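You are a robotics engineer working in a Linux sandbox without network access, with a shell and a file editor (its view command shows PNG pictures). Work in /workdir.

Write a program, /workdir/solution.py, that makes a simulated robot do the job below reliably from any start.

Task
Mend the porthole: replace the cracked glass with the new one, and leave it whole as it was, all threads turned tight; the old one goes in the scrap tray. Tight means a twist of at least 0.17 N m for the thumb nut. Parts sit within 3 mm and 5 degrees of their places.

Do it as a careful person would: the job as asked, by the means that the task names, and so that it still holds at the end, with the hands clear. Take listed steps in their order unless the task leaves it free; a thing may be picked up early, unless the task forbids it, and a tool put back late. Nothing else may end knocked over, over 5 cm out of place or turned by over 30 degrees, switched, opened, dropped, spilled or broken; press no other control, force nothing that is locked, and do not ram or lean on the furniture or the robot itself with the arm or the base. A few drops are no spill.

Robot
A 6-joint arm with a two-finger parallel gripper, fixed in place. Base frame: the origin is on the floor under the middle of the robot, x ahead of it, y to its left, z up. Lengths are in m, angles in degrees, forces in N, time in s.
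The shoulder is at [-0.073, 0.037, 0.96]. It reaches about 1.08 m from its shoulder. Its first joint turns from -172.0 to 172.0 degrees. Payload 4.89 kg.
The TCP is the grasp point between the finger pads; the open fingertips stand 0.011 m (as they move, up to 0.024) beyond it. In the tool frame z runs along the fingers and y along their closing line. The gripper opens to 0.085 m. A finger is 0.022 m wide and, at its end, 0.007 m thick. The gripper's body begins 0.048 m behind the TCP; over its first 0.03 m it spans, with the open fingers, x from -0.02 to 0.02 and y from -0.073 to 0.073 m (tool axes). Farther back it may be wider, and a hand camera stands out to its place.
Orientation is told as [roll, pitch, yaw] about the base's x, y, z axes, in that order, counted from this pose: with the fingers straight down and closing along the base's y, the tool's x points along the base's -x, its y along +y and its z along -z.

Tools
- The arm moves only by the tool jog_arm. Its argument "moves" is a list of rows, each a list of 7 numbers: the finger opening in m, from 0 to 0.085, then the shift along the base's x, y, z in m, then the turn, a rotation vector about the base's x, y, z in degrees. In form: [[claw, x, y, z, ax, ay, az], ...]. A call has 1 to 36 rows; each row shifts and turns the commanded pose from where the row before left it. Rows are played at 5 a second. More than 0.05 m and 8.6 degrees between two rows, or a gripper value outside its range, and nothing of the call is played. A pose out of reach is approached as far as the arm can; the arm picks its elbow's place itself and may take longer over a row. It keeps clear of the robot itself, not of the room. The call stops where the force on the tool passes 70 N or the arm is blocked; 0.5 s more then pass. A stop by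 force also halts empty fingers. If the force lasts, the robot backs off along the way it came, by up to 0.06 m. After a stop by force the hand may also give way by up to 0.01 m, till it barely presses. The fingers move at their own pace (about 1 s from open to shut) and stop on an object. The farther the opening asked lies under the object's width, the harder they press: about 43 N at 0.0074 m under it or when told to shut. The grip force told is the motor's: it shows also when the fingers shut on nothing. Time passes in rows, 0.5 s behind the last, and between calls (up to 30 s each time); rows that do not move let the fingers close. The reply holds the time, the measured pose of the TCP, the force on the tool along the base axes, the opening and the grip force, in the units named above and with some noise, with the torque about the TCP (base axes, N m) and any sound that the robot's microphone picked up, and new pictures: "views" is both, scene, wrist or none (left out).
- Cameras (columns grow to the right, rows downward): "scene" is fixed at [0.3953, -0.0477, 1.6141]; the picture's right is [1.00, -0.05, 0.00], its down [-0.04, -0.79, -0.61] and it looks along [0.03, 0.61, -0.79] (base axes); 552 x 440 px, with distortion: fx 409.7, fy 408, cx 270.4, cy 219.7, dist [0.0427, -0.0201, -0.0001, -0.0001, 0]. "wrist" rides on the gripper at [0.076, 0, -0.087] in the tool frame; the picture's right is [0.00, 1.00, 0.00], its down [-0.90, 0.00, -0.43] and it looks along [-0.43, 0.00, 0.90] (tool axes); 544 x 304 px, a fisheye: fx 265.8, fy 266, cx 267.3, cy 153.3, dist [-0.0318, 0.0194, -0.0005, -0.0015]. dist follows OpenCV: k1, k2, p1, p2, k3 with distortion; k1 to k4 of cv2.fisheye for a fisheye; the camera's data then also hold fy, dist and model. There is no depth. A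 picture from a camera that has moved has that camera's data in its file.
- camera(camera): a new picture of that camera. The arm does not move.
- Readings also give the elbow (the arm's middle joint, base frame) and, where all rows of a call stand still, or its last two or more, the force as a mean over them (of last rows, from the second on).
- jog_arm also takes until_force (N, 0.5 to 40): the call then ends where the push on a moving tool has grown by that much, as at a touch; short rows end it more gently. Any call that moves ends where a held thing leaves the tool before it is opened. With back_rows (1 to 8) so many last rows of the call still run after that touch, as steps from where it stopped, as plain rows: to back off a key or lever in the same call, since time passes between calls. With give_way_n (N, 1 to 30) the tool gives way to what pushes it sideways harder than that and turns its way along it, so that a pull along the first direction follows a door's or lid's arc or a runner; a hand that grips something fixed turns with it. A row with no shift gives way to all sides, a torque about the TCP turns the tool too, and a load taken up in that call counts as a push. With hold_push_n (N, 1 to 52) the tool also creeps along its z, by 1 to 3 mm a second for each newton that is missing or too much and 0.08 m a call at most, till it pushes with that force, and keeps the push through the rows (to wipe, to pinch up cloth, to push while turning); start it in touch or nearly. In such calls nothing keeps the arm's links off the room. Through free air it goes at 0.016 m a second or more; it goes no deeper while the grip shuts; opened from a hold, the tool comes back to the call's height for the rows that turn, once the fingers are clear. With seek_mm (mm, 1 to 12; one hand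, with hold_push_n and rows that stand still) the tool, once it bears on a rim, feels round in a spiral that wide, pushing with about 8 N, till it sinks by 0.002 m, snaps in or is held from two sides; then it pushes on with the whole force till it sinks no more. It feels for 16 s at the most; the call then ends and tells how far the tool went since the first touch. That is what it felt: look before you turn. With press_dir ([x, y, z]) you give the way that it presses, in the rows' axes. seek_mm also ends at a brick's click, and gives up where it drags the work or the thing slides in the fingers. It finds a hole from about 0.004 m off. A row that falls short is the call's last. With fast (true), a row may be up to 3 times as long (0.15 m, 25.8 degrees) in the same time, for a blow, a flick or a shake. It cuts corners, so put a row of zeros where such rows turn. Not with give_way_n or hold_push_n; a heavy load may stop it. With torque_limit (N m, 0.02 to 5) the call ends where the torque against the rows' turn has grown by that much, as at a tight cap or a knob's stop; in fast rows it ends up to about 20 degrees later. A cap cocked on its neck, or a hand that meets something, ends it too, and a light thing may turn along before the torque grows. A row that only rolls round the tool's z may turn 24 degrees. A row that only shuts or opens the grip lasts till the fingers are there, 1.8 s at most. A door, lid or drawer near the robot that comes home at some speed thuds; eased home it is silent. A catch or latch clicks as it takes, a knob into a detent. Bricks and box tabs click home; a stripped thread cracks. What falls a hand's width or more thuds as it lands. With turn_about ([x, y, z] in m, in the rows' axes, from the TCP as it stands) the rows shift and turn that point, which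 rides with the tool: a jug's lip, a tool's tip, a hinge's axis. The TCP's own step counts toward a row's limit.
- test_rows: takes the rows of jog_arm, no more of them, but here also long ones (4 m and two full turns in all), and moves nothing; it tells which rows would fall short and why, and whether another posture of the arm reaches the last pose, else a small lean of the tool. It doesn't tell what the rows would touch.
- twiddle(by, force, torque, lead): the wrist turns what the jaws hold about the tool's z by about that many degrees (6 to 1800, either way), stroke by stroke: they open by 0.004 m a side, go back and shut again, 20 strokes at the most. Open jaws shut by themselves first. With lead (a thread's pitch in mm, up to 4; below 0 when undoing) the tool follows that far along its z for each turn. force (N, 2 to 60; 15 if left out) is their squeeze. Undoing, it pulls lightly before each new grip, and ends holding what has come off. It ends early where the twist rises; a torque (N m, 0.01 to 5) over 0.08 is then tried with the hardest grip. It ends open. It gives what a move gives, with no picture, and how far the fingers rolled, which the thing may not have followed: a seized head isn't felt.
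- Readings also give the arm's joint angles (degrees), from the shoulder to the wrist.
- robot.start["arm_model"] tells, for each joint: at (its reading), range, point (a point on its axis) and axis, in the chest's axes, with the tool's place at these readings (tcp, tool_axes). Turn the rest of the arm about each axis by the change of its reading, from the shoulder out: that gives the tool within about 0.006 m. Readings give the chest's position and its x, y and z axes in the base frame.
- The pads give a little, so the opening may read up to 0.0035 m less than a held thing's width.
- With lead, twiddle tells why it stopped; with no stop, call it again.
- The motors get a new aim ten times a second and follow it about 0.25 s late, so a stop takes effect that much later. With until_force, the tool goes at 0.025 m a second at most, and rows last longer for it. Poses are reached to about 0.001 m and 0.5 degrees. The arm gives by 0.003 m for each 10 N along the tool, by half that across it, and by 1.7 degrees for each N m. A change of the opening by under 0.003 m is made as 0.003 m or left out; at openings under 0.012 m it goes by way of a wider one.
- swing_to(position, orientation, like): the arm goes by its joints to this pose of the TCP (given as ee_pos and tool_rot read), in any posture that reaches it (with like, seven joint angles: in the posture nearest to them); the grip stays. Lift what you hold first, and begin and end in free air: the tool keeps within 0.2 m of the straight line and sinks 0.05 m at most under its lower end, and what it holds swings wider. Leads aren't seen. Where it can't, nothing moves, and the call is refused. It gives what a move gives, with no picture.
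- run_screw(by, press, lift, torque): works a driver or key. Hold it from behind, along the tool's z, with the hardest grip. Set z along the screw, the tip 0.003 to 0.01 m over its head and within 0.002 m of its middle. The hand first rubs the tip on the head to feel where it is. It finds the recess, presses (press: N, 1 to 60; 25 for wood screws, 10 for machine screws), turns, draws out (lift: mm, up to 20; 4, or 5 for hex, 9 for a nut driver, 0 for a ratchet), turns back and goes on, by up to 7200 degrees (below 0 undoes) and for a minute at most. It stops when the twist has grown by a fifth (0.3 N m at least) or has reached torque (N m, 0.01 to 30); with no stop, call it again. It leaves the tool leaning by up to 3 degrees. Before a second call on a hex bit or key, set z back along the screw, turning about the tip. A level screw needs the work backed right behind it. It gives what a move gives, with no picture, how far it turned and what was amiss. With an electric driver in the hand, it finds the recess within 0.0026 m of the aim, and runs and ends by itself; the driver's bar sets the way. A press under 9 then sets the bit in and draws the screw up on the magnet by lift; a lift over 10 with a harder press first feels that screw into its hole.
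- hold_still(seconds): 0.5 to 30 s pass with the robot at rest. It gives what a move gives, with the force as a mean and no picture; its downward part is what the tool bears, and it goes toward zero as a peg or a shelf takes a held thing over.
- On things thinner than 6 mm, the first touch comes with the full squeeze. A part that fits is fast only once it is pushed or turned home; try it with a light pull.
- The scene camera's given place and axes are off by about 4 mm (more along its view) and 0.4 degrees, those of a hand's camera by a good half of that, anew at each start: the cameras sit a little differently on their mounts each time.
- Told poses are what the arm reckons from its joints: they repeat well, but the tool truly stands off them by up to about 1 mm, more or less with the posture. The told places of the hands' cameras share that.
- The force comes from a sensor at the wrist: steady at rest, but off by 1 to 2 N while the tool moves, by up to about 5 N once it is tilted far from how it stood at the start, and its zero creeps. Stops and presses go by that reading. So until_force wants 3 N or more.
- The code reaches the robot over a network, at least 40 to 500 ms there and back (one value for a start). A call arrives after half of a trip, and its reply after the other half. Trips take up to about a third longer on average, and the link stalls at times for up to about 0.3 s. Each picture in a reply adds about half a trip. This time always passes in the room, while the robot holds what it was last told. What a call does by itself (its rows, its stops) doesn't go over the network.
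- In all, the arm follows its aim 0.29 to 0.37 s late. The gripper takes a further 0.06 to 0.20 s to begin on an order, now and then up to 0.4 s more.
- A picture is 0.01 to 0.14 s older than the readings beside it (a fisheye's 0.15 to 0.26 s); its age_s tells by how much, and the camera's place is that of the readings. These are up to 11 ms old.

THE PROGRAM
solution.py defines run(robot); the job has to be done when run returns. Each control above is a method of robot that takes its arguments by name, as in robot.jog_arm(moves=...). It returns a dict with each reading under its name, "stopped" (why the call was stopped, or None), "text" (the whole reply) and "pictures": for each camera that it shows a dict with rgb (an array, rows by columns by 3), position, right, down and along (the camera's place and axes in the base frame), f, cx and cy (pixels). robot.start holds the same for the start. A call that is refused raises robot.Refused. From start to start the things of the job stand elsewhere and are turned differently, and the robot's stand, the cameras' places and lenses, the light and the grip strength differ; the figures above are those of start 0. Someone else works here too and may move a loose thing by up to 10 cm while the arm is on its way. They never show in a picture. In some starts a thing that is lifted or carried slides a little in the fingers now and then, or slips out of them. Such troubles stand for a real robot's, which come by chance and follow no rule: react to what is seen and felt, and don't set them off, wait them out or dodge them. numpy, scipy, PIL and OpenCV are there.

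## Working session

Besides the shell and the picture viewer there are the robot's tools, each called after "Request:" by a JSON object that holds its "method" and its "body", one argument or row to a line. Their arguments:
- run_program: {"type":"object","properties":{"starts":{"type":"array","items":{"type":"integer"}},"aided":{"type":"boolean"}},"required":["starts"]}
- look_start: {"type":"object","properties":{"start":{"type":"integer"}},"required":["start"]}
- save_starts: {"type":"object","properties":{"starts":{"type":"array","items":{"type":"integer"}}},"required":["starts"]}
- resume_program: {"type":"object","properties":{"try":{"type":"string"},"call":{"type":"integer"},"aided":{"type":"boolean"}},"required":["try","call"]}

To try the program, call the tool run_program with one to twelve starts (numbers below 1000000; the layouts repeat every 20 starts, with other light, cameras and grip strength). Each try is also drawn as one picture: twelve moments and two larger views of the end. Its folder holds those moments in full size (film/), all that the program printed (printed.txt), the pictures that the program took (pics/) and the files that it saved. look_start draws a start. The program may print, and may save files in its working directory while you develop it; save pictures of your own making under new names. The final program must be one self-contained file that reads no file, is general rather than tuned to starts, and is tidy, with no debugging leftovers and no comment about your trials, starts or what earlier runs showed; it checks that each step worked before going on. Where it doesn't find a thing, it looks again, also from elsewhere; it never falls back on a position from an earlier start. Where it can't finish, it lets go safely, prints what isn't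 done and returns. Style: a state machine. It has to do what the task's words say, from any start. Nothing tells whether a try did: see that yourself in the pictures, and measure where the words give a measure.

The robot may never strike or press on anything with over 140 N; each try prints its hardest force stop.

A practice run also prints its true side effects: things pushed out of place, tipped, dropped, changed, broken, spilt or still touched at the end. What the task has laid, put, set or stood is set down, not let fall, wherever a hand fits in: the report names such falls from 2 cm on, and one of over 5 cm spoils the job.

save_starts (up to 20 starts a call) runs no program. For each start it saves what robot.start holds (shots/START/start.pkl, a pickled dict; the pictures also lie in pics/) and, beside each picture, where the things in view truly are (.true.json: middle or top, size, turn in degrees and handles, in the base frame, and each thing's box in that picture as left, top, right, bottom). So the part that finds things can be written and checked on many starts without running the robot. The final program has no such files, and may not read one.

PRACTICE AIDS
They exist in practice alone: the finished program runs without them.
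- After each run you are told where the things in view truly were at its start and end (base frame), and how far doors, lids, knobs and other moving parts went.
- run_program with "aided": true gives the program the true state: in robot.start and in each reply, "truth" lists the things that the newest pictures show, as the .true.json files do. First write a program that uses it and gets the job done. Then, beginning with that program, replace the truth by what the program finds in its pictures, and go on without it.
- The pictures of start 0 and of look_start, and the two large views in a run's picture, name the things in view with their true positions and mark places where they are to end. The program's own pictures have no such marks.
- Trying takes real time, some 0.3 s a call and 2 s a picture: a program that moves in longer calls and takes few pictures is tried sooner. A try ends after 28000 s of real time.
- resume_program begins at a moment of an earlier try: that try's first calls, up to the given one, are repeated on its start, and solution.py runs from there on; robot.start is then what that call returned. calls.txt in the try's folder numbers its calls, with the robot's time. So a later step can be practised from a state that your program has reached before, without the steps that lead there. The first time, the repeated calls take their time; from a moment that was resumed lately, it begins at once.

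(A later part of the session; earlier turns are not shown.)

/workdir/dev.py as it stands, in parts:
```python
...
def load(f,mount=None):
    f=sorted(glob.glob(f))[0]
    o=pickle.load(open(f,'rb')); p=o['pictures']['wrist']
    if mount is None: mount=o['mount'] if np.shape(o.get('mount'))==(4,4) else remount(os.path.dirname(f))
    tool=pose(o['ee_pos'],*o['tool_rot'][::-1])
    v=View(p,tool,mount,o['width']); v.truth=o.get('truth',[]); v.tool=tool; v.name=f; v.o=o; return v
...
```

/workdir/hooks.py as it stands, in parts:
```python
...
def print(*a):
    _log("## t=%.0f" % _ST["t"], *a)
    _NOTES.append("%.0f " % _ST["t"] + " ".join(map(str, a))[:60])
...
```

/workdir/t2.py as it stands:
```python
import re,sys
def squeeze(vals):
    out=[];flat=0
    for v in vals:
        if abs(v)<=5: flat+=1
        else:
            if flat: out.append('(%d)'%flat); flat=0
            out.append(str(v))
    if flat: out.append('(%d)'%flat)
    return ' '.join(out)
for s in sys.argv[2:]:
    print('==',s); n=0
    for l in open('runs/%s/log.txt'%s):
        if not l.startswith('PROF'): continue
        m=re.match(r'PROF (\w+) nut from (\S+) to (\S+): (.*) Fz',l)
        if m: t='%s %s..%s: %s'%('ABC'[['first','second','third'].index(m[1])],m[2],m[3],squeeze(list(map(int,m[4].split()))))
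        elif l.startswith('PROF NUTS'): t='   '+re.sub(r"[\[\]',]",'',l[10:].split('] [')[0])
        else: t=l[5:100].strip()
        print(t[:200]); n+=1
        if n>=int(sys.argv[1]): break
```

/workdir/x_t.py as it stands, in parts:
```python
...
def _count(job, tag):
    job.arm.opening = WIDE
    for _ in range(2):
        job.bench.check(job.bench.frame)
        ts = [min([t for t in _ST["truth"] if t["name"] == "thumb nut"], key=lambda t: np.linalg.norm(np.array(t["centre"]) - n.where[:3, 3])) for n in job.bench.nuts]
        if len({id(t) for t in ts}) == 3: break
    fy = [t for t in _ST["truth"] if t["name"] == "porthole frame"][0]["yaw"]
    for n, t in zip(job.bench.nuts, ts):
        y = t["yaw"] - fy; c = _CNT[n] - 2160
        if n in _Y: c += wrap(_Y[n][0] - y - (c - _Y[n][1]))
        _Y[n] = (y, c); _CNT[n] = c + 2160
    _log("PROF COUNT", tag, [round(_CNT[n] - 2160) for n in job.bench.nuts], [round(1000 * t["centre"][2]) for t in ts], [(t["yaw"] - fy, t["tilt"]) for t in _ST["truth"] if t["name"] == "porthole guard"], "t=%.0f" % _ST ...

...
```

```bash
cd /workdir; for d in runs/021*; do r=$(basename $d); echo "== $r"; grep -E '^PROF' $d/log.txt | cut -c6- | sed -E "s/[][',()]//g; s/( -?[0-4])+ / .. /g" | cut -c1-170 | head -12; done
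```

```text
== 021_start300
catches first nut 0.1 True
first nut from 2031 to 2350: .. 5 16 24 28 17 20 28 15 20 28 10 20 25 16 20 26 15 19 28 16 22 28 Fz 0.0
NUTS seat 137 z807 - - gasket 0.67 0.546 0.744 .. bezel 0.682 0.544 0.752 .. guard 0.355 0.525 0.75 0
first nut from 2350 to 2669: 21 27 16 19 26 15 21 27 14 20 27 15 20 26 15 21 27 15 21 25 14 20 27 12 20 27 14 19 24 15 20 25 Fz -0.3
NUTS seat 137 z807 - - gasket 0.67 0.546 0.744 .. bezel 0.682 0.544 0.752 .. guard 0.355 0.525 0.75 0
first nut from 2669 to 2989: 21 27 16 19 29 15 22 28 18 19 27 15 21 29 17 21 28 16 20 27 16 22 30 16 20 29 15 22 29 16 20 28 Fz 0.0
first nut from 2989 to 2959: -12 -16 -26 -22 -19 -12 Fz -0.1
first nut from 2959 to 3004: 16 21 25 24 37 29 16 16 8 Fz -0.4
NUTS seat 137 z807 - - gasket 0.67 0.546 0.744 .. bezel 0.682 0.544 0.752 .. guard 0.355 0.525 0.75 0
first nut from 3004 to 3323: 20 31 17 20 30 17 22 29 16 24 32 16 22 32 16 19 29 15 21 25 17 21 26 14 21 29 16 21 29 17 20 29 Fz -0.2
first nut from 3323 to 3294: -11 -19 -24 -23 -17 -13 Fz -0.4
first nut from 3294 to 3339: 17 21 23 23 36 28 24 16 .. Fz -0.4
== 021_start301
catches first nut 0.3 True
first nut from 2030 to 2350: .. 6 15 23 39 25 8 37 27 7 39 26 10 39 26 10 39 25 8 38 26 10 39 Fz 0.2
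first nut from 2350 to 2321: -27 -27 -25 -15 -12 -9 Fz -0.5
first nut from 2321 to 2365: 9 13 16 22 23 38 32 24 18 Fz 0.2
NUTS seat 123 z807 - - gasket 0.531 0.367 0.784 .. bezel 0.543 0.368 0.792 .. guard 0.392 0.272 0.75 0
== 021_start302
catches first nut 0.2 True
first nut from 2031 to 2350: .. 5 .. 5 .. 5 .. 5 .. Fz -2.2
NUTS seat -63 z807 - - gasket 0.573 0.471 0.784 .. bezel 0.585 0.474 0.792 .. guard 0.585 0.473 0.807 2
first nut from 2350 to 2670: .. 5 .. 5 .. 8 .. 5 8 .. Fz -1.6
NUTS seat -23 z806 - - gasket 0.572 0.471 0.786 5 bezel 0.585 0.473 0.793 5 guard 0.585 0.474 0.808 5
first nut from 2670 to 2990: .. 5 8 .. 5 6 5 .. 7 5 25 10 22 .. 8 11 11 34 14 .. 9 9 6 .. 27 5 12 10 Fz 1.6
first nut from 2990 to 2961: .. -8 -8 -8 -7 -12 Fz 1.7
first nut from 2961 to 3005: .. 6 10 8 7 5 32 Fz 1.6
NUTS seat 55 z805 - - gasket 0.572 0.471 0.787 8 bezel 0.585 0.473 0.794 8 guard 0.585 0.474 0.808 8
== 021_start306
catches first nut 0.0 True
catches second nut -0.8 True
catches third nut 1.1 True
first nut from 2030 to 2130: .. 5 .. 5 .. 5 .. 5 .. 5 .. Fz -1.0
second nut from 2031 to 2130: .. Fz -0.6
third nut from 2030 to 2130: .. 8 7 Fz -0.1
NUTS round 150 z808 164 z807 148 z807 gasket 0.567 0.465 0.783 .. bezel 0.579 0.466 0.792 .. guard 0.579 0.466 0.806 0
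first nut from 2130 to 2149: .. 10 26 5 Fz -0.2
second nut from 2130 to 2150: .. 7 Fz -0.4
third nut from 2130 to 2150: .. 7 5 Fz -0.2
NUTS round 130 z807 144 z807 128 z807 gasket 0.567 0.465 0.783 .. bezel 0.579 0.466 0.792 .. guard 0.578 0.466 0.806 0
first nut from 2149 to 2169: .. 5 Fz -0.2
== 021_start309
catches first nut -0.8 True
first nut from 2030 to 2349: .. 8 18 24 34 15 35 34 15 34 35 15 32 34 10 34 33 14 34 33 11 32 32 Fz 0.3
first nut from 2349 to 2320: -15 -15 -26 -23 -19 -14 Fz 0.2
first nut from 2320 to 2365: 17 22 22 33 41 34 25 10 11 Fz 0.7
NUTS seat 134 z807 - - gasket 0.462 0.59 0.744 .. bezel 0.474 0.588 0.752 .. guard 0.483 0.348 0.75 0
first nut from 2365 to 2684: 30 35 15 33 34 15 30 35 14 32 33 16 32 32 13 32 33 15 32 33 14 33 34 15 33 33 13 31 33 14 33 33 Fz 0.4
first nut from 2684 to 2655: -13 -16 -26 -25 -20 -15 Fz 0.2
first nut from 2655 to 2699: 16 20 23 31 41 33 24 15 10 Fz 0.6
NUTS seat 134 z807 - - gasket 0.462 0.59 0.744 .. bezel 0.474 0.588 0.752 .. guard 0.483 0.348 0.75 0
first nut from 2699 to 3019: 28 35 15 33 34 15 33 34 14 33 34 14 33 32 15 32 32 14 32 33 14 31 33 14 33 33 9 32 33 14 32 33 Fz 0.4
first nut from 3019 to 2990: -16 -14 -24 -25 -20 -15 Fz 2.9
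first nut from 2990 to 3034: 16 19 23 30 40 33 24 13 9 Fz 0.7
== 021_start311
catches first nut 0.0 True
first nut from 2031 to 2350: .. 6 16 27 26 12 30 33 13 34 32 15 34 33 16 34 31 15 35 32 15 34 32 Fz 0.7
first nut from 2350 to 2321: -12 -13 -23 -23 -18 -14 Fz 0.1
first nut from 2321 to 2365: 19 23 26 32 40 30 23 13 14 Fz 0.3
NUTS seat 139 z807 - - gasket 0.39 0.347 0.744 .. bezel 0.401 0.347 0.752 .. guard 0.377 0.476 0.75 0
first nut from 2365 to 2684: 28 33 14 31 30 14 33 32 15 32 31 14 32 30 13 31 25 13 34 30 15 29 26 13 32 31 15 32 32 14 31 30 Fz 0.3
first nut from 2684 to 2655: -14 -16 -25 -25 -19 -14 Fz 0.3
first nut from 2655 to 2700: 15 22 25 30 39 31 25 15 12 Fz 0.9
NUTS seat 139 z807 - - gasket 0.39 0.347 0.744 .. bezel 0.401 0.347 0.752 .. guard 0.377 0.476 0.75 0
first nut from 2700 to 3019: 32 31 12 32 32 15 33 31 14 32 31 13 32 30 14 33 31 13 33 32 15 33 32 14 32 30 14 33 31 14 33 30 Fz 0.0
first nut from 3019 to 2990: -14 -13 -25 -24 -18 -15 Fz 1.0
first nut from 2990 to 3035: 17 23 25 34 39 31 23 13 12 Fz 0.0
== 021_start312
catches first nut -0.0 True
twiddle first nut 0.83 .. | fingers rolled: 572.0 | strokes: 5 | stopped: the twist at the wrist rose to the torque asked for
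NUTS tw 6 z806 - - gasket 0.641 0.428 0.786 5 bezel 0.653 0.429 0.793 5 guard 0.654 0.429 0.808 5
catches second nut 0.5 True
twiddle second nut 0.8319 .. | fingers rolled: 1.0 | strokes: .. | stopped: the twist at the wrist rose to the torque asked for
NUTS tw 20 z806 -99 z811 - gasket 0.641 0.428 0.785 .. bezel 0.653 0.429 0.793 .. guard 0.653 0.43 0.807 4
catches third nut 0.5 True
twiddle third nut 0.8319 .. | fingers rolled: 28.0 | strokes: .. | stopped: the twist at the wrist rose to the torque asked for
NUTS tw 40 z806 -89 z811 -162 z810 gasket 0.639 0.428 0.785 .. bezel 0.653 0.429 0.793 .. guard 0.653 0.429 0.807 3
twiddle first nut 0.8316 .. | fingers rolled: 9.0 | strokes: .. | stopped: the twist at the wrist rose to the torque asked for
NUTS tw 39 z806 -88 z811 -161 z810 gasket 0.639 0.427 0.785 .. bezel 0.653 0.429 0.793 .. guard 0.653 0.429 0.807 3
twiddle second nut 0.8312 .. | fingers rolled: 218.0 | strokes: .. | stopped: the twist at the wrist rose to the torque asked for
== 021_start313
catches first nut -0.4 True
first nut from 2031 to 2350: .. 5 .. 5 5 Fz -2.5
NUTS seat -53 z807 - - gasket 0.465 0.462 0.784 .. bezel 0.477 0.46 0.792 .. guard 0.476 0.46 0.807 2
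first nut from 2350 to 2670: .. 6 .. 5 .. 5 .. 7 .. 5 .. 5 7 .. 5 .. 6 .. 8 Fz -2.9
NUTS seat -13 z806 - - gasket 0.464 0.462 0.786 5 bezel 0.476 0.46 0.793 6 guard 0.477 0.46 0.808 6
first nut from 2670 to 2989: .. 5 14 .. 5 .. 5 .. 6 9 28 8 5 11 9 44 31 15 8 6 12 14 33 34 Fz 0.7
first nut from 2989 to 2960: -13 -12 -5 .. -5 -6 Fz -0.1
first nut from 2960 to 3004: 8 7 8 24 34 8 5 6 11 Fz 0.2
NUTS seat 57 z805 - - gasket 0.464 0.462 0.787 8 bezel 0.476 0.46 0.794 8 guard 0.477 0.46 0.808 8
first nut from 3004 to 3324: 10 15 41 26 11 48 31 16 23 9 12 21 33 34 17 36 37 19 22 38 22 28 38 23 21 17 19 29 7 48 30 6 Fz 0.8
first nut from 3324 to 3295: -13 -11 -39 -36 -29 -21 Fz 0.0
first nut from 3295 to 3339: 19 7 7 28 21 6 25 50 39 Fz -0.4
```

```bash
cd /workdir; for d in runs/020*; do r=$(basename $d); echo "== $r $(grep 'PROF glass' $d/log.txt | cut -c12- | sed -E "s/[][',()]//g" | cut -c1-150)"; grep -E '^PROF touch' $d/log.txt | cut -c12- | awk '{printf "%s; ", $0} END {print ""}' | cut -c1-420;  python3 t2.py 40 $r | grep -E '^[ABC] 20' | head -3 | cut -c1-100; done
```

```text
== 020_start280 old porthole frame 0.502 0.466 0.774 -97.0 glass 0.572 0.324 0.758 -171.0 cracked glass 0.502 0.466 0.776 -97.0
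knob tight 0.4@0.4 0.4@0.2; knob loose 0.3@0.1 0.3@-0.1; bezel before 0.2@0.3 0.3@0.1; glass before -0.1@0.0 -0.1@-0.1; glass after -0.1@0.0 -0.1@-0.2; bezel after 0.5@-0.1 0.5@-0.1; knob after 0.3@0.1 0.3@0.2; knob after 0.3@0.2 0.3@0.1; 
A 2030..2195: (22) 8 13 18 24 26 28 21 13 (1) 22 44
== 020_start281 new porthole frame 0.531 0.366 0.774 -85.0 glass 0.531 0.367 0.776 -142.0 cracked glass 0.621 0.579 0.752 -17.0
knob tight -0.1@0.2 -0.1@0.2; knob loose 0.1@0.9 0.1@0.4; bezel before -0.1@-0.4 -0.1@-0.3; glass before -0.4@-0.7 -0.4@-0.9; glass after -0.5@0.1 -0.5@-0.1; bezel after -0.2@0.5 -0.2@0.1; knob after 0.1@0.5 0.1@0.4; knob end 0.1@0.1 0.1@0.5; 
A 2031..2351: (64)
B 2030..2350: 21 34 27 23 15 (1) 23 38 29 24 17 8 20 37 31 25 18 11 16 32 28 26 20 12 13 30 35 27 20
C 2030..2350: 24 19 12 (1) 26 34 31 28 19 10 19 37 31 29 22 12 11 30 (1) 6 (2) 7 10 10 31 32 27 21 1
== 020_start282 press porthole frame 0.573 0.47 0.774 -78.0 glass 0.573 0.471 0.776 -71.0 cracked glass 0.673 0.661 0.752 -96.0
knob tight 0.2@0.0 0.1@0.0; knob loose -0.2@-0.1 -0.2@-0.2; bezel before -0.0@0.2 -0.0@0.4; glass before -0.6@0.8 -0.6@0.3; glass after -0.5@-0.1 -0.5@-0.5 -0.5@2.1; glass after after press -0.4@-0.1 -0.4@0.0; bezel after -0.1@0.6 -0.1@0.2; knob after -0.2@0.6 -0.2@0.7 -0.2@3.0; knob after after press -0.2@0.6 -0.1@-0.1; knob end 0.1@-0.2 0.1@0.0; 
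A 2030..2350: (64)
B 2030..2200: (2) 8 16 27 26 29 29 29 21 12 13 30 37 28 29 21 11 6 31 32 27 26 18 (1) 19 34 39 32 23
C 2030..2350: 6 19 14 9 19 21 23 26 32 35 22 20 12 13 26 32 30 29 20 13 12 26 16 17 16 11 17 22 27 3
== 020_start283 
knob tight 0.5@0.3 0.5@0.3; knob loose 0.6@0.1 0.6@-0.1; bezel before 0.4@-0.2 0.3@0.1; glass before -0.0@-0.2 -0.0@-0.2; 
== 020_start286 oldturned porthole frame 0.566 0.466 0.774 -85.0 glass 0.671 0.29 0.758 87.0 cracked glass 0.566 0.466 0.776 -64.0
knob tight 0.6@-0.3 0.6@0.0; knob loose 0.7@-0.5 0.7@-0.1; bezel before 0.6@0.0 0.6@0.1; glass before 0.0@-0.5 0.0@-0.3; glass after 0.3@1.0 0.3@1.3; bezel after 0.6@0.4 0.6@0.7; knob after 0.4@0.5 0.4@0.7; knob end 0.5@-0.3 0.5@-0.5; 
A 2031..2180: (21) 10 16 15 6 16 23 25 28 44
B 2030..2350: (20) 6 10 16 22 22 12 8 24 26 36 36 28 20 8 14 39 38 28 18 6 15 38 38 24 18 8 14 36 38
C 2031..2184: (9) 7 (7) 6 9 (1) 6 11 17 21 26 20 14 (1) 24 28 44
== 020_start289 press porthole frame 0.623 0.471 0.774 -100.0 glass 0.623 0.471 0.776 91.0 cracked glass 0.592 0.675 0.752 -84.0
knob tight 0.3@-0.5 0.3@-0.8; knob loose 0.2@0.2 0.2@0.2; bezel before 0.5@0.2 0.4@0.7; glass before -0.3@-0.1 -0.3@1.6; glass after -0.2@0.2 -0.2@0.4 -0.2@2.5; glass after after press -0.1@-0.9 -0.1@-1.3; bezel after 0.0@0.1 0.0@-0.1; knob after 0.3@0.2 0.3@-0.2 0.2@2.7; knob after after press 0.3@-0.5 0.3@-0.3; knob end 0.1@-0.5 0.1@-0.1; 
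A 2031..2350: (53) 6 (10)
B 2030..2224: (5) 15 11 7 17 20 22 22 26 25 19 9 15 29 30 30 25 19 8 11 32 39 23 19 15 (1) 18 31 36 
C 2030..2084: 20 13 13 34 39 32 24 13 9 31 41
== 020_start290 yaw porthole frame 0.707 0.46 0.774 -97.0 glass 0.707 0.46 0.776 81.0 cracked glass 0.573 0.671 0.752 -12.0
knob tight 0.1@-1.0 -0.0@-1.1; knob loose -0.0@-0.1 -0.0@-0.4; bezel before -0.0@0.0 -0.0@0.0; glass before -0.5@-0.3 -0.6@0.2; glass after -0.6@0.2 -0.6@0.1; bezel after -0.2@-0.6 -0.2@0.0; knob after -0.1@-0.3 -0.0@-0.4; 
A 2030..2350: (64)
B 2030..2245: (1) 6 (4) 22 25 9 19 16 13 7 20 19 27 28 24 21 16 7 26 29 32 28 19 11 11 26 35 33 22 1
== 020_start291 old porthole frame 0.533 0.476 0.774 -91.0 glass 0.576 0.344 0.757 107.0 cracked glass 0.533 0.476 0.776 -91.0
knob tight 0.5@0.1 0.5@0.7; knob loose 0.6@0.7 0.6@0.7; bezel before 0.5@0.3 0.4@0.4; glass before -0.3@0.0 -0.3@0.3; glass after 0.1@-1.3 0.1@-0.8; bezel after 0.4@-0.1 0.4@0.2; knob after 0.4@0.1 0.4@-0.1; knob end 0.3@0.5 0.3@0.1; 
A 2030..2350: (21) 8 15 17 23 24 25 30 27 16 11 8 28 30 26 20 12 9 28 30 26 21 11 8 27 32 26 18 9 7 
B 2030..2349: (15) 7 (6) 9 14 19 18 24 17 9 15 26 28 33 28 21 15 6 22 31 28 21 15 (1) 22 33 22 20 11
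C 2031..2200: (23) 8 14 20 25 30 32 27 18 (1) 23 42
== 020_start292 new porthole frame 0.641 0.427 0.774 -85.0 glass 0.641 0.428 0.776 -42.0 cracked glass 0.62 0.617 0.752 -98.0
knob tight 0.2@0.1 0.2@0.0; knob loose 0.4@1.0 0.4@-0.1; bezel before 0.2@-0.5 0.2@-0.5; glass before -0.4@0.1 -0.4@0.1; glass after -0.3@0.0 -0.3@0.2; bezel after 0.3@-0.2 0.3@-0.2; knob after 0.2@0.9 0.2@0.7; knob end -0.0@0.7 -0.0@0.7; 
A 2030..2350: (64)
B 2030..2349: 6 10 (1) 16 9 (1) 8 17 31 29 25 18 15 (1) 13 24 28 26 22 15 6 22 32 31 25 21 10 21 36 
C 2030..2349: 11 11 11 9 14 16 16 14 13 (1) 16 18 17 19 13 18 7 22 18 24 25 20 17 15 10 (1) 18 26 20
== 020_start293 new porthole frame 0.465 0.461 0.774 -98.0 glass 0.465 0.461 0.776 27.0 cracked glass 0.623 0.67 0.752 -18.0
knob tight 0.7@0.4 0.7@0.5; knob loose 0.6@0.0 0.6@-0.1; bezel before 0.4@0.0 0.4@0.0; glass before 0.0@0.0 0.0@1.3; glass after 0.1@0.3 0.0@3.1; bezel after 0.1@0.0 0.1@0.0; knob after 0.4@1.3 0.5@0.0; knob end 0.5@0.3 0.6@0.0; 
A 2031..2351: (64)
B 2031..2350: (6) 10 11 -7 17 25 6 (4) -13 (1) 25 6 19 14 (2) 9 15 7 18 16 (1) 7 19 22 20 15 (2) 15 
C 2030..2089: 21 21 15 13 30 37 31 25 18 6 27 41
```

```bash
cd /workdir; for d in runs/029* runs/027*; do r=$(basename $d); echo "== $r $(grep 'PROF COUNT' $d/log.txt | sed -E 's/PROF COUNT //; s/\] \[80.*//; s/[[,]//g' | tr '\n' ';' | cut -c1-230)"; done
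```

```text
== 029_start421 stalled 68 213 39;again 68 256 38;again 64 256 35;again 20 262 41;again 79 301 27;again 79 303 24;again 78 304 29;again 63 304 34;again 61 305 29;again 62 322 24;again 63 318 24;again 63 322 23;
== 029_start423 stalled 301 68 -99;again 316 73 -104;again 304 95 22;again 311 77 22;again 316 74 22;again 306 97 22;again 306 96 22;again 312 76 22;again 308 97 22;again 312 76 22;again 307 97 22;
== 029_start424 
== 029_start428 stalled 58 34 19;again 79 29 20;again 80 32 22;again 80 24 22;again 80 27 23;again 56 18 59;again 57 29 49;again 61 28 44;DONE 67 29 48;
== 029_start430 stalled 64 24 -6;again 94 27 -5;again 59 56 -8;again 59 49 38;again 63 43 38;again 93 39 34;DONE 92 38 37;
== 029_start432 
== 029_start434 stalled 34 34 -1;again 67 28 -3;again 63 23 31;DONE 67 23 32;
== 029_start435 stalled 69 39 -6;again 67 34 -3;again 66 32 41;DONE 66 32 42;stalled 21 40 -1;again 66 32 38;again 69 36 32;DONE 69 37 33;
== 029_start436 stalled 58 34 37;again 61 33 36;DONE 61 33 36;stalled 61 33 -8;again 60 35 -8;again 59 34 37;again 61 32 36;DONE 61 31 36;
== 029_start437 
== 029_start438 stalled 59 44 20;again 81 40 19;again 72 44 19;again 72 61 -25;DONE 75 62 19;stalled 77 57 -20;again 71 61 20;again 71 61 20;again 72 60 20;again 72 44 20;again 81 43 21;again 77 42 21;again 79 43 21;
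== 029_start439 stalled 57 29 38;again 59 28 38;again 57 32 36;again 55 29 40;again 54 27 40;DONE 55 28 56;stalled 58 28 40;again 57 27 56;DONE 58 28 56;
== 027_start380 before -130 -130 -130;stalled 51 12 -11;before 79 -3 -25;stalled 80 9 -10;before 70 -4 -11;stalled 72 11 -9;before 74 -4 -10;stalled 74 11 -7;before 70 -3 -9;stalled 73 11 15;DONE 73 11 24;
== 027_start381 before -130 -129 -130;stalled 17 -1 12;before 57 -1 -4;stalled 61 0 10;before 57 21 -2;stalled 61 25 10;DONE 60 24 12;
== 027_start383 before -130 -130 -130;stalled 52 7 -8;before 53 19 -22;stalled 54 22 -8;before 67 19 6;stalled 68 20 20;DONE 67 20 20;
== 027_start384 before -130 -129 -130;stalled 53 5 -6;before 54 23 -20;stalled 64 25 -6;before 69 23 -6;stalled 70 23 17;DONE 70 24 17;
== 027_start385 before -129 -130 -129;stalled 57 29 -10;before 54 17 -7;stalled 56 22 -6;before 54 16 -1;stalled 55 23 23;DONE 56 25 24;
== 027_start386 before -130 -130 -130;stalled 248 23 8;before 281 31 2;stalled 288 32 8;before 292 35 2;stalled 293 36 8;before 294 36 2;stalled 317 36 14;DONE 337 35 16;
== 027_start388 before -130 -129 -130;stalled 29 23 20;before 63 3 2;stalled 70 17 20;DONE 70 17 20;before -89 -100 -112;stalled 35 25 16;DONE 61 26 18;
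== 027_start391 before -130 -130 -130;stalled 61 38 -8;before 62 28 -23;stalled 63 36 -8;before 60 28 -7;stalled 62 30 18;DONE 62 34 21;
== 027_start394 
== 027_start396 before -130 -130 -130;stalled 11 24 16;before 56 23 3;stalled 57 24 15;DONE 56 23 14;
== 027_start397 before -130 -129 -130;stalled 43 21 -17;before 48 4 -30;stalled 75 16 -18;DONE 79 18 18;before -84 -128 -124;stalled 84 -14 -19;before 84 3 -16;stalled 84 17 13;DONE 84 18 17;
== 027_start398 before -129 -129 -130;stalled 49 8 7;before 52 -6 -7;stalled 72 4 9;before 60 6 -7;stalled 68 8 9;before 59 24 -6;stalled 63 26 8;before 60 22 8;stalled 63 26 10;
```

```bash
cd /workdir; python3 - <<'E'
import json,glob
f=sorted(glob.glob('shots/*/pics/*scene*.true.json'))[0]
d=json.load(open(f))
for t in (d if isinstance(d,list) else d.get('things',d)):
    print(t)
E
ls start0 start0/pics; ls shots | head -30 | tr '\n' ' '
```

```text
{'name': 'porthole frame', 'centre': [0.502, 0.466, 0.774], 'size': [0.17, 0.17, 0.069], 'yaw': -97.0, 'tilt': 0, 'foot_top_z': [0.74, 0.809], 'box': [266, 232, 340, 298]}
{'name': 'glass', 'centre': [0.572, 0.324, 0.758], 'size': [0.052, 0.052, 0.016], 'yaw': -171.0, 'tilt': 0, 'foot_top_z': [0.75, 0.766], 'box': [329, 302, 354, 327]}
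{'name': 'porthole gasket', 'centre': [0.502, 0.466, 0.783], 'size': [0.058, 0.058, 0.008], 'yaw': -97.0, 'tilt': 0, 'foot_top_z': [0.779, 0.787], 'box': [292, 249, 316, 267]}
{'name': 'porthole bezel', 'centre': [0.514, 0.464, 0.792], 'size': [0.099, 0.088, 0.009], 'yaw': -97.0, 'tilt': 0, 'foot_top_z': [0.787, 0.796], 'box': [290, 239, 328, 272]}
{'name': 'porthole guard', 'centre': [0.514, 0.464, 0.806], 'size': [0.099, 0.088, 0.02], 'yaw': -97.0, 'tilt': 0, 'foot_top_z': [0.796, 0.816], 'box': [292, 239, 328, 271]}
{'name': 'thumb nut', 'centre': [0.549, 0.46, 0.807], 'size': [0.025, 0.025, 0.014], 'yaw': -97.0, 'tilt': 0, 'foot_top_z': [0.8, 0.814], 'box': [320, 246, 331, 257]}
{'name': 'thumb nut', 'centre': [0.484, 0.509, 0.807], 'size': [0.025, 0.025, 0.014], 'yaw': -97.0, 'tilt': 0, 'foot_top_z': [0.8, 0.814], 'box': [291, 230, 301, 241]}
{'name': 'thumb nut', 'centre': [0.474, 0.428, 0.807], 'size': [0.025, 0.025, 0.014], 'yaw': -97.0, 'tilt': 0, 'foot_top_z': [0.8, 0.814], 'box': [289, 259, 300, 270]}
{'name': 'cracked glass', 'centre': [0.502, 0.466, 0.776], 'size': [0.052, 0.052, 0.016], 'yaw': -97.0, 'tilt': 0, 'foot_top_z': [0.768, 0.784], 'box': [296, 250, 313, 268]}
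{'name': 'scrap', 'top': [0.535, 0.66, 0.744], 'size': [0.124, 0.114], 'yaw': -78.0}
start0:
pics

start0/pics:
000_scene.json
000_scene.png
000_wrist.json
000_wrist.png
0 1 10 11 12 13 14 15 16 17 18 19 2 3 4 5 6 7 8 9 
```

```bash
cd /workdir; for d in runs/024*; do r=$(basename $d); echo "== $r $(grep 'PROF MODE' $d/log.txt | cut -c10-)"; grep -E '^PROF (TRIAL|first|second|third)' $d/log.txt | head -19 | cut -c6- | python3 -c "
import sys,re
out=[]
for l in sys.stdin:
    if l.startswith('TRIAL'): out.append('|'+l[6:].strip()+':'); continue
    m=re.match(r'(\w+) (\S+)\.\.(\S+): (.*)',l); v=list(map(int,m[4].split()))
    out.append('ABC'[['first','second','third'].index(m[1])]+m[3]+'('+','.join(map(str,v[-3:]))+')')
print(' '.join(out))
"; done
```

```text
== 024_start360  new
|centre: A31(4,3,4) B32(3,4,5) C30(4,5,6) |0: A31(2,0,1) B30(3,5,6) C30(4,3,5) |180: A30(1,1,2) B31(4,12,9) C30(1,2,2) |left: B30(0,0,2) C30(5,2,3) |right: C30(4,1,6) B31(3,3,5) C-31(1,4,3)
== 024_start361  new
|centre: A31(1,4,3) B31(5,5,5) C29(5,4,3) |0: A33(2,2,5) B30(5,7,3) C28(5,3,5) |180: A28(3,4,3) B32(8,11,12) C-42(7,9,21) |left: B30(5,3,3) C30(6,4,4) |right: C29(3,1,4) B30(2,4,6) C-29(5,5,2)
== 024_start362  old
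|centre: A-3(12,19,24) B7(15,17,24) C-2(12,17,25) |0: A3(7,17,22) B7(13,18,25) C3(5,14,21) |180: A-2(9,17,23) B-2(7,13,20) C-10(4,11,20) |left: B-0(12,14,21) C-1(15,19,25) |right: C-7(6,15,22) B-1(10,13,21) C-29(1,4,2)
== 024_start366  new
|centre: A30(3,1,2) B30(4,4,6) C29(2,3,4) |0: A32(3,2,4) B29(4,8,9) C30(5,3,4) |180: A28(2,2,4) B29(6,10,25) C30(1,1,2) |left: B26(4,7,5) C30(3,5,5) |right: C32(3,4,5) B30(1,2,4) C-30(5,3,2)
== 024_start367  old
|centre: A3(7,13,22) B-4(8,16,22) C5(11,18,24) |0: A15(8,18,23) B5(11,15,22) C-1(11,17,25) |180: A13(15,18,37) B-3(7,16,23) C6(13,19,25) |left: B4(9,18,23) C-0(9,17,25) |right: C-3(8,11,19) B-2(9,18,25) C-34(2,2,3)
== 024_start369  old
|centre: A-3(5,13,20) B-4(7,12,21) C29(1,2,2) |0: A-6(5,11,19) B1(15,15,23) C30(4,3,2) |180: A-3(10,15,23) B-4(10,19,21) C28(3,2,4) |left: B2(15,16,21) C30(3,3,2) |right: C29(1,3,2) B-4(6,14,19) C-30(3,2,2)
== 024_start370 

== 024_start371  new
|centre: A30(3,3,3) B31(4,4,5) C30(5,4,7) |0: A31(3,1,1) B31(2,2,3) C30(4,6,6) |180: A29(3,4,1) B30(3,4,5) C30(4,5,4) |left: B31(4,5,3) C30(4,4,4) |right: C31(3,4,2) B30(3,4,3) C-30(1,3,3)
== 024_start372 

== 024_start373  old
|centre: A-3(6,12,21) B-3(12,16,27) C10(12,18,26) |0: A7(8,16,26) B2(9,18,22) C17(12,14,24) |180: A-1(8,15,22) B-10(5,10,19) C3(8,16,22) |left: B-10(7,14,22) C15(13,17,22) |right: C5(9,16,25) B-8(7,15,22) C-33(1,1,3)
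== 024_start375  new
|centre: A27(1,4,2) B29(5,5,7) C30(3,4,3) |0: A30(3,3,5) B31(2,4,5) C29(2,1,3) |180: A30(2,3,4) B30(3,6,8) C30(-1,3,3) |left: B30(2,2,2) C31(4,3,3) |right: C30(3,2,2) B30(4,3,2) C-30(2,0,2)
== 024_start379  new
|centre: A28(4,4,4) B30(6,18,9) C-43(4,11,26) |0: A-19(4,9,21) B27(6,3,4) C31(4,3,5) |180: A31(2,3,4) B-19(7,16,28) C30(3,4,4) |left: B26(5,2,3) C30(0,3,4) |right: C32(3,3,4) B30(4,4,3) C-29(3,2,3)
```

```bash
cd /workdir; for r in 024_start369 024_start362 024_start367; do echo == $r; grep -E '^PROF COUNT|^## |LOWER.*nut' runs/$r/log.txt | cut -c1-130 | head -16; done; for r in 023_start351 023_start347 023_start359; do echo == $r; grep -E '^PROF (catches|NUTS lone)|^## ' runs/$r/log.txt | sed -E "s/[][',()]//g" | cut -c1-130; done
```

```text
== 024_start369
LOWER first nut 0.0
LOWER second nut -0.3
LOWER third nut 0.0
LOWER first nut -0.5
LOWER second nut 0.9
LOWER third nut 1.6
PROF COUNT start [-178, -179, -179] [808, 808, 809] [(0.0, 0)] t=865
PROF COUNT centre [-173, -174, -170] [808, 808, 809] [(0.0, 0)] t=1062
PROF COUNT 0 [-170, -179, -172] [808, 808, 809] [(0.0, 0)] t=1188
PROF COUNT 180 [-170, -173, -170] [808, 808, 809] [(0.0, 0)] t=1315
PROF COUNT left [-170, -179, -171] [808, 808, 809] [(1.0, 0)] t=1456
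PROF COUNT right [-170, -174, -170] [808, 808, 809] [(0.0, 0)] t=1583
PROF COUNT round [-16, -19, -16] [808, 807, 808] [(0.0, 0)] t=1781
PROF COUNT round [-2, -5, -1] [807, 807, 808] [(0.0, 0)] t=1825
PROF COUNT round [4, 2, 14] [807, 807, 808] [(0.0, 0)] t=1867
PROF COUNT round [4, 2, 29] [807, 807, 808] [(0.0, 0)] t=1910
== 024_start362
LOWER first nut -0.6
LOWER second nut -0.1
LOWER third nut -0.4
LOWER first nut 0.2
LOWER second nut 0.5
LOWER third nut 1.3
PROF COUNT start [-178, -177, -178] [808, 808, 808] [(0.0, 0)] t=826
PROF COUNT centre [-156, -177, -157] [808, 808, 808] [(0.0, 0)] t=993
PROF COUNT 0 [-177, -178, -178] [808, 808, 808] [(0.0, 0)] t=1102
PROF COUNT 180 [-157, -176, -169] [808, 808, 808] [(0.0, 0)] t=1214
PROF COUNT left [-157, -177, -167] [808, 808, 808] [(0.0, 0)] t=1342
PROF COUNT right [-157, -177, -169] [808, 808, 808] [(0.0, 0)] t=1471
PROF COUNT round [-13, -16, -13] [808, 807, 807] [(0.0, 0)] t=1648
PROF COUNT round [-1, -6, -2] [807, 807, 807] [(0.0, 0)] t=1691
PROF COUNT round [0, 2, -1] [807, 807, 807] [(0.0, 0)] t=1733
PROF COUNT round [0, 2, -1] [807, 807, 807] [(0.0, 0)] t=1772
== 024_start367
LOWER first nut -0.1
LOWER second nut -0.6
LOWER third nut 0.2
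LOWER first nut -0.0
LOWER second nut 0.3
LOWER third nut 0.2
PROF COUNT start [-180, -179, -170] [808, 808, 808] [(0.0, 0)] t=929
PROF COUNT centre [-160, -162, -176] [808, 808, 808] [(0.0, 0)] t=1163
PROF COUNT 0 [-178, -178, -169] [808, 808, 808] [(0.0, 0)] t=1305
PROF COUNT 180 [-161, -163, -176] [808, 808, 808] [(0.0, 0)] t=1458
PROF COUNT left [-161, -177, -170] [808, 808, 808] [(1.0, 0)] t=1625
PROF COUNT right [-161, -164, -174] [808, 808, 808] [(0.0, 0)] t=1797
PROF COUNT round [-16, -20, -20] [808, 807, 807] [(1.0, 0)] t=2023
PROF COUNT round [-3, -6, -10] [808, 807, 807] [(1.0, 0)] t=2072
PROF COUNT round [9, -5, -8] [807, 807, 807] [(1.0, 0)] t=2123
PROF COUNT round [13, 0, -14] [807, 807, 807] [(1.0, 0)] t=2173
== 023_start351
PROF catches first nut -0.4 True
PROF NUTS lone 145 z807 - - gasket 0.533 0.475 0.783 0 bezel 0.545 0.475 0.792 0 guard 0.545 0.476 0.806 0
PROF catches second nut -0.2 True
PROF NUTS lone -120 z809 151 z807 - gasket 0.533 0.475 0.784 0 bezel 0.545 0.475 0.792 0 guard 0.544 0.475 0.807 0
PROF catches third nut 1.3 True
PROF NUTS lone -119 z809 -114 z809 13 z807 gasket 0.533 0.474 0.783 0 bezel 0.545 0.474 0.792 0 guard 0.545 0.474 0.806 0
## t=1902 Done: the porthole has its new glass and is tight; the old glass is in the tray.
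== 023_start347
PROF catches second nut 0.5 True
PROF NUTS lone - 77 z807 - gasket 0.481 0.461 0.784 1 bezel 0.493 0.461 0.792 1 guard 0.474 0.471 0.807 1
PROF catches third nut 0.6 True
PROF NUTS lone - -88 z809 144 z807 gasket 0.481 0.46 0.784 0 bezel 0.493 0.461 0.792 0 guard 0.475 0.471 0.807 0
PROF catches first nut 0.2 True
PROF NUTS lone 149 z807 -88 z809 -126 z809 gasket 0.481 0.461 0.783 0 bezel 0.492 0.461 0.792 0 guard 0.474 0.472 0.806 0
## t=1856 Done: the porthole has its new glass and is tight; the old glass is in the tray.
== 023_start359
PROF catches third nut 0.5 True
PROF NUTS lone - - 116 z807 gasket 0.511 0.457 0.783 0 bezel 0.523 0.459 0.792 0 guard 0.523 0.458 0.806 0
PROF catches second nut -0.4 True
PROF NUTS lone - 136 z807 -90 z809 gasket 0.511 0.457 0.784 0 bezel 0.523 0.459 0.792 0 guard 0.524 0.458 0.807 0
PROF catches first nut 0.1 True
PROF NUTS lone 142 z807 -134 z809 -90 z809 gasket 0.511 0.457 0.784 0 bezel 0.523 0.459 0.792 0 guard 0.523 0.458 0.807 0
## t=1535 Done: the porthole has its new glass and is tight; the old glass is in the tray.
```

```bash
cd /workdir; for r in 024_start369 024_start362 024_start367 024_start373 024_start360 024_start361 024_start371; do echo "== $r $(grep 'PROF MODE' runs/$r/log.txt | cut -c10-) $(grep -E '^PROF (PLAY|PUSH|ROT)' runs/$r/log.txt | sed -E 's/\[.*//; s/PROF //' | head -8 | tr '\n' ';')"; done; grep -E "^PROF (first|second|third)" runs/024_start362/log.txt | tail -21 | cut -c6-100; echo;  grep -E "^PROF (first|second|third)" runs/024_start371/log.txt | tail -21 | cut -c6-100
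```

```text
== 024_start369  old PLAY 0 1.3 -0.4 ;PLAY 90 0.8 -1.4 ;PLAY yaw 1.4 -1.7 ;PLAY 0 1.0 -0.5 ;PUSH (np.float64(0.0013678932097309568), ;PUSH (np.float64(0.0010747281458171087), ;PLAY 0 1.3 -0.3 ;PLAY 90 1.0 -0.7 ;
== 024_start362  old PLAY 0 1.1 -0.7 ;PLAY 90 0.9 -1.2 ;PLAY yaw 0.8 -1.4 ;PLAY 0 1.2 -0.7 ;PUSH (np.float64(0.0003742114571229207), ;PUSH (np.float64(0.0010507106019779255), ;PLAY 0 0.2 -1.6 ;PLAY 90 0.8 -1.4 ;
== 024_start367  old PLAY 0 0.6 -1.5 ;PLAY 90 0.8 -1.3 ;PLAY yaw 1.2 -1.9 ;PLAY 0 0.0 -1.5 ;PUSH (np.float64(0.00029512817369372664), ;PUSH (np.float64(0.0017325205581902876), ;PLAY 0 0.1 -2.1 ;PLAY 90 0.8 -1.2 ;
== 024_start373  old PLAY 0 0.1 -1.5 ;PLAY 90 0.9 -1.1 ;PLAY yaw 1.3 -1.4 ;PLAY 0 0.2 -1.7 ;PUSH (np.float64(0.0005958415661385331), ;PUSH (np.float64(0.0016381151958284354), ;PLAY 0 -0.1 -2.2 ;PLAY 90 1.0 -1.1 ;
== 024_start360  new PLAY 0 1.3 -0.9 ;PLAY 90 1.0 -1.2 ;PLAY yaw 1.2 -1.4 ;PLAY 0 1.1 -0.8 ;PUSH (np.float64(0.000676799199321021), ;PUSH (np.float64(0.0011028527737739124), ;PLAY 0 0.5 -1.6 ;PLAY 90 1.1 -1.2 ;
== 024_start361  new PLAY 0 0.6 -1.1 ;PLAY 90 1.0 -1.2 ;PLAY yaw 1.5 -1.2 ;PLAY 0 1.0 -1.0 ;PUSH (np.float64(0.0007535258026888127), ;PUSH (np.float64(0.001679735997417216), ;PLAY 0 1.3 -0.6 ;PLAY 90 0.9 -1.4 ;
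== 024_start371  new PLAY 0 1.1 -0.9 ;PLAY 90 0.9 -1.0 ;PLAY yaw 1.4 -1.4 ;PLAY 0 0.9 -0.7 ;PUSH (np.float64(0.0002721045095217165), ;PUSH (np.float64(0.001420872824599408), ;PLAY 0 0.4 -1.4 ;PLAY 90 0.9 -1.3 ;
third -29..-14: 6 11 17
second -26..-12: 7 6 14
first -27..-13: 13 16 18
third -13..2: 18 27 30
second -16..-2: 17 25 23
first -13..1: 20 26 24
third -2..13: 14 0 26
second -6..9: 28 31 34
first -1..14: 13 6 28
third -1..14: 13 6 26
second 2..17: 14 36 36
first 0..15: 14 3 24
third -1..14: 13 -9 25
second 2..17: 12 35 36
first 0..14: 14 5 23
third -1..14: 13 -2 28
second 2..17: 13 35 38
first 0..15: 14 5 23
third -1..-45: -21 -11 -17 -31 -28 -16 -14 -8 -4
second 2..-42: -27 -27 -20 -14 -11 -2 -4 -3 -4
first 1..-44: -15 -9 -21 -23 -22 -17 -13 -10 -6

third -30..-15: 3 4 3
second -50..-36: 23 18 7
first -31..-16: 0 0 2
third -16..-2: 9 16 23
second -56..-42: 25 22 12
first -17..-2: 1 2 4
third -5..10: 6 9 8
second -56..-41: 22 19 8
first -2..13: 0 3 3
third 10..25: 14 11 17
second -57..-42: 22 20 11
first 13..28: 2 5 9
third 24..39: 15 -8 19
second -57..-42: 18 19 9
first 28..43: 4 11 14
third 25..40: 11 11 19
second -58..-44: 20 20 11
first 41..56: -1 15 17
third 25..-19: -15 -1 -23 -21 -15 -9 -10 -11 -25
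second -58..-103: -3 -2 -4 -3 -4 -3 -5 -12 -3
first 51..6: -11 -7 -7 -7 -6 -5 -6 -9 -5
```

```bash
cd /workdir; cat > t10.py <<'E'
import re,sys
run,t0,t1=sys.argv[1],float(sys.argv[2]),float(sys.argv[3]); t=0; out=[]
for l in open('runs/%s/log.txt'%run):
    m=re.match(r'  c\d+ t=(\S+)',l)
    if m: t=float(m[1]); continue
    if not t0<=t<=t1: continue
    m=re.match(r'STRAIN (\w+) nut (\S+) idle (\S+) most (\S+): (.*)',l)
    if m:
        v=[int(x)-round(100*float(m[3])) for x in m[5].split()]; s=-1 if float(m[2])>0 else 1
        out.append('%s%s(%s)'%('ABC'[['first','second','third'].index(m[1])],'<' if s<0 else '>',' '.join(str(s*x) for x in v)))
    elif l.startswith('== STATE'): out.append('\n'+l.split()[2]+' %.0f:'%t)
    elif l.startswith('PROF COUNT'): out.append(re.sub(r'\] \[80.*','',l[11:].strip())+']')
print(' '.join(out))
E
python3 t10.py 029_start438 1900 3000 | cut -c1-900
```

```text
C>(17 31 26 22 16 8 15) A>(19 12 2 19) B>(15 28 29 24) C>(16 31) A>(19 12 -1 16 36) B>(13 -3 18 31) again [71, 61, 20] 
test_nuts 1976: C>(15 30) C<(18 17 14 9 6 4) C>(7 11 12 18 19 30) 
retighten_nuts 1999: A<(-3 17 31 32 23 16 8 10 31 31 24) B<(9 7 18 29 22 32 34 24 18 7 11) C>(17 32 24 21 14 5 13) A>(10 13 1 19) B>(18 25 33) C>(12 33) A>(17 10 3 14 33) B>(6 11 30 37) again [71, 61, 20] 
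test_nuts 2117: C>(15 32) C<(15 11 13 11 8 5) C>(8 12 15 18 19 34) 
retighten_nuts 2140: A<(0 17 35 32 27 17 7 10 30 30 25 20 10 8 25) B<(5 4 17 28 22 35 31 26 17 9 12 27 9 13 7) C>(21 35 28 22 13 3 16) A>(22 14 1 21) B>(13 14 16 7) C>(18 34) A>(13 14 0 21 34) B>(27 26 23 38) again [72, 60, 20] 
test_nuts 2264: C>(13 31) C<(17 14 12 7 9 7) C>(6 11 10 18 24 31) 
retighten_nuts 2288: A<(3 22 34 32 26 18 10 10 27 31 25 18 11 7 27 32 29 20 11) B<(13 8 14 27 21 34 27 22 16 7 14 30 12 14 10 7 5 4 4) C>(20 37 27 21 13 0 19) A>(14 12 2 23) B>(1 5 8 14) C>(16 30 31) A>(14 12 0 19 31) B>(16 26 17 8 8 28 33) again [72, 44, 20] 
test_nuts 2424: C>(13 30) C<(14 16 13 9 7 3) C>(6 4 12 17 19 29 26 21 15 6 12 28 30) 
retighten_nuts 2454: A<(1 21 26 31 25 17 9 9 29 30 24 18 10 9 28 30 26 19 11) B<(13 11 6 4 4 4 3 12 2 2 2 1 0 3 3 3 3 3 3) C>(20 38 28 21 13 4 17) A>(18 11 1 16) B>(0 1 1 0) C>(14 30 30 20 14 6 11) A>(18 9 2 13 28 29 40) B>(2 2 -1 0 1 15 9) B>(11 1 16 1 2 4 4) B>(4 6 7 12 17 28 26) again [81, 43, 21] 
test_nuts 2624: C>(13 30 30 26 16 6 9 25) C<(18 14 10 12 7 7) C>(7 11 16 18 19 26 28 25 17 7 9 26 26 23) 
retighten_nuts 2661: A<(29 34 25 30 23 15 6 12 28 30 25 17 9 10 26 30 25 16 7) B<(14 7 8 5 6 4 3 16 4 3 2 4 2 5 4 4 4 5 3) C>(15 30 27 22 10 4 11) A>(15 7 -2 15) B>(0 3 1 2) C>(12 26 26 22 11 3 10) A>(17 11 1 12 25 30) B>(3 1 3 2 1 15 5) B>(12 6 18 4 4 5 6) B>(7 10 11 11 16 32) again [77, 42, 21] 
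test_nuts 2832: C>(6 24 33) C<(6 17 14 9 10 6) C>(10 6 18 20 25 31) 
retighten_nuts 2859: A<(21 30 30 28 24 16 8 12 30 31 25 17 8 10 28 30 25 17 9) B<(12 13 7 4 5 5 2 16 5 2 4 2 2 3 1 1 2 2 2) C>(10 29 28 21 14 7 11) A>(10 8 5 18) B>(1 1 1 2) C>(14 29 30 25 14 7 11) A>(16 8 -4 15 23 29 25) B>(1 2 0 0 0 15 8)
```

```bash
cd /workdir; for d in runs/022*; do r=$(basename $d); echo "== $r"; grep -E '^PROF (COUNT|refused)' $d/log.txt | sed -E 's/PROF COUNT //; s/\] frame.*//; s/[[,]//g' | grep -v level | awk '{ if ($1!=p) printf "\n  %s:", $1; p=$1; printf " %s,%s,%s", $2,$3,$4 } END {print ""}' | grep -v '^$' | grep -v -E 'tested|start' | cut -c1-150; done
```

```text
== 022_start320
  _normal: 24,24,-11 66,37,-10 83,37,-10 84,37,-10 84,38,-9 85,38,-9 85,38,-9 85,38,-9 85,38,-8
  PROF: refused,row,1 refused,row,1 refused,row,1
  _fast: 40,22,-8
  PROF: refused,row,1 refused,row,1 refused,row,1
  _fast: 61,38,-7
  PROF: refused,row,1 refused,row,1 refused,row,1
  _fast: 62,39,-8
  PROF: refused,row,1 refused,row,1 refused,row,1
== 022_start321
  PROF: refused,row,1 refused,row,1 refused,row,1
  _fast: 40,27,10
  PROF: refused,row,1 refused,row,1 refused,row,1
  _rock: 67,-7,10 77,-6,10 77,-5,10 77,24,10 73,25,11 73,24,13
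== 022_start322
  _rock: 73,13,-4 77,13,-3 77,13,-2 77,13,-2 77,13,-2 77,13,-1 77,13,-1
  _wiggle: 27,11,-2 59,12,0 60,13,1 61,13,1 61,12,16 62,13,37 63,13,37
== 022_start326
  _wiggle: 45,-11,6 62,-7,7 63,-7,7 63,-7,8 64,-7,8 64,-7,19 64,-6,25 65,-4,26
  _push: 34,-4,5 62,-3,6 62,-3,5 64,-3,6 64,-2,6 64,-3,5 64,-2,5
== 022_start327
  _regrip: 49,-16,26 56,-13,45 57,-12,45 70,-12,46 78,-11,46 78,-10,46
  _slow: 33,-10,8 59,-10,10 87,-10,10 88,-10,11 89,-10,11 89,-9,11 90,-9,12
== 022_start329
  _push: 34,26,-15 51,38,-15 52,38,-14 51,38,-17 51,38,-16 52,40,-14 52,40,-14 53,40,-13
  _pull: 33,28,-14 53,38,-13 54,40,-13 54,40,-13 54,40,-13 54,40,-12 55,40,-11
== 022_start330
  _normal: 25,23,-23 63,34,-22
  _relieve: 79,21,-23 81,20,-22 82,19,-22 82,19,-21
== 022_start331
  _pull: 35,26,36 58,26,106 77,27,177 78,27,185 77,27,226 78,27,227 78,27,227 78,27,228
  _twid: 37,26,35 75,27,105 76,27,173 77,28,182 77,29,183 78,29,185
== 022_start332
  _twid: 30,25,0 63,33,13 73,33,13 75,34,14 75,35,14 75,36,14 76,38,14
  _normal: 25,24,13 72,25,14 77,25,14 77,25,14 77,30,14 77,30,15 77,30,15 77,31,15
== 022_start333
  _normal: 13,23,18 15,30,29
  _relieve: 18,26,31 19,38,27 22,40,25 64,28,29
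```

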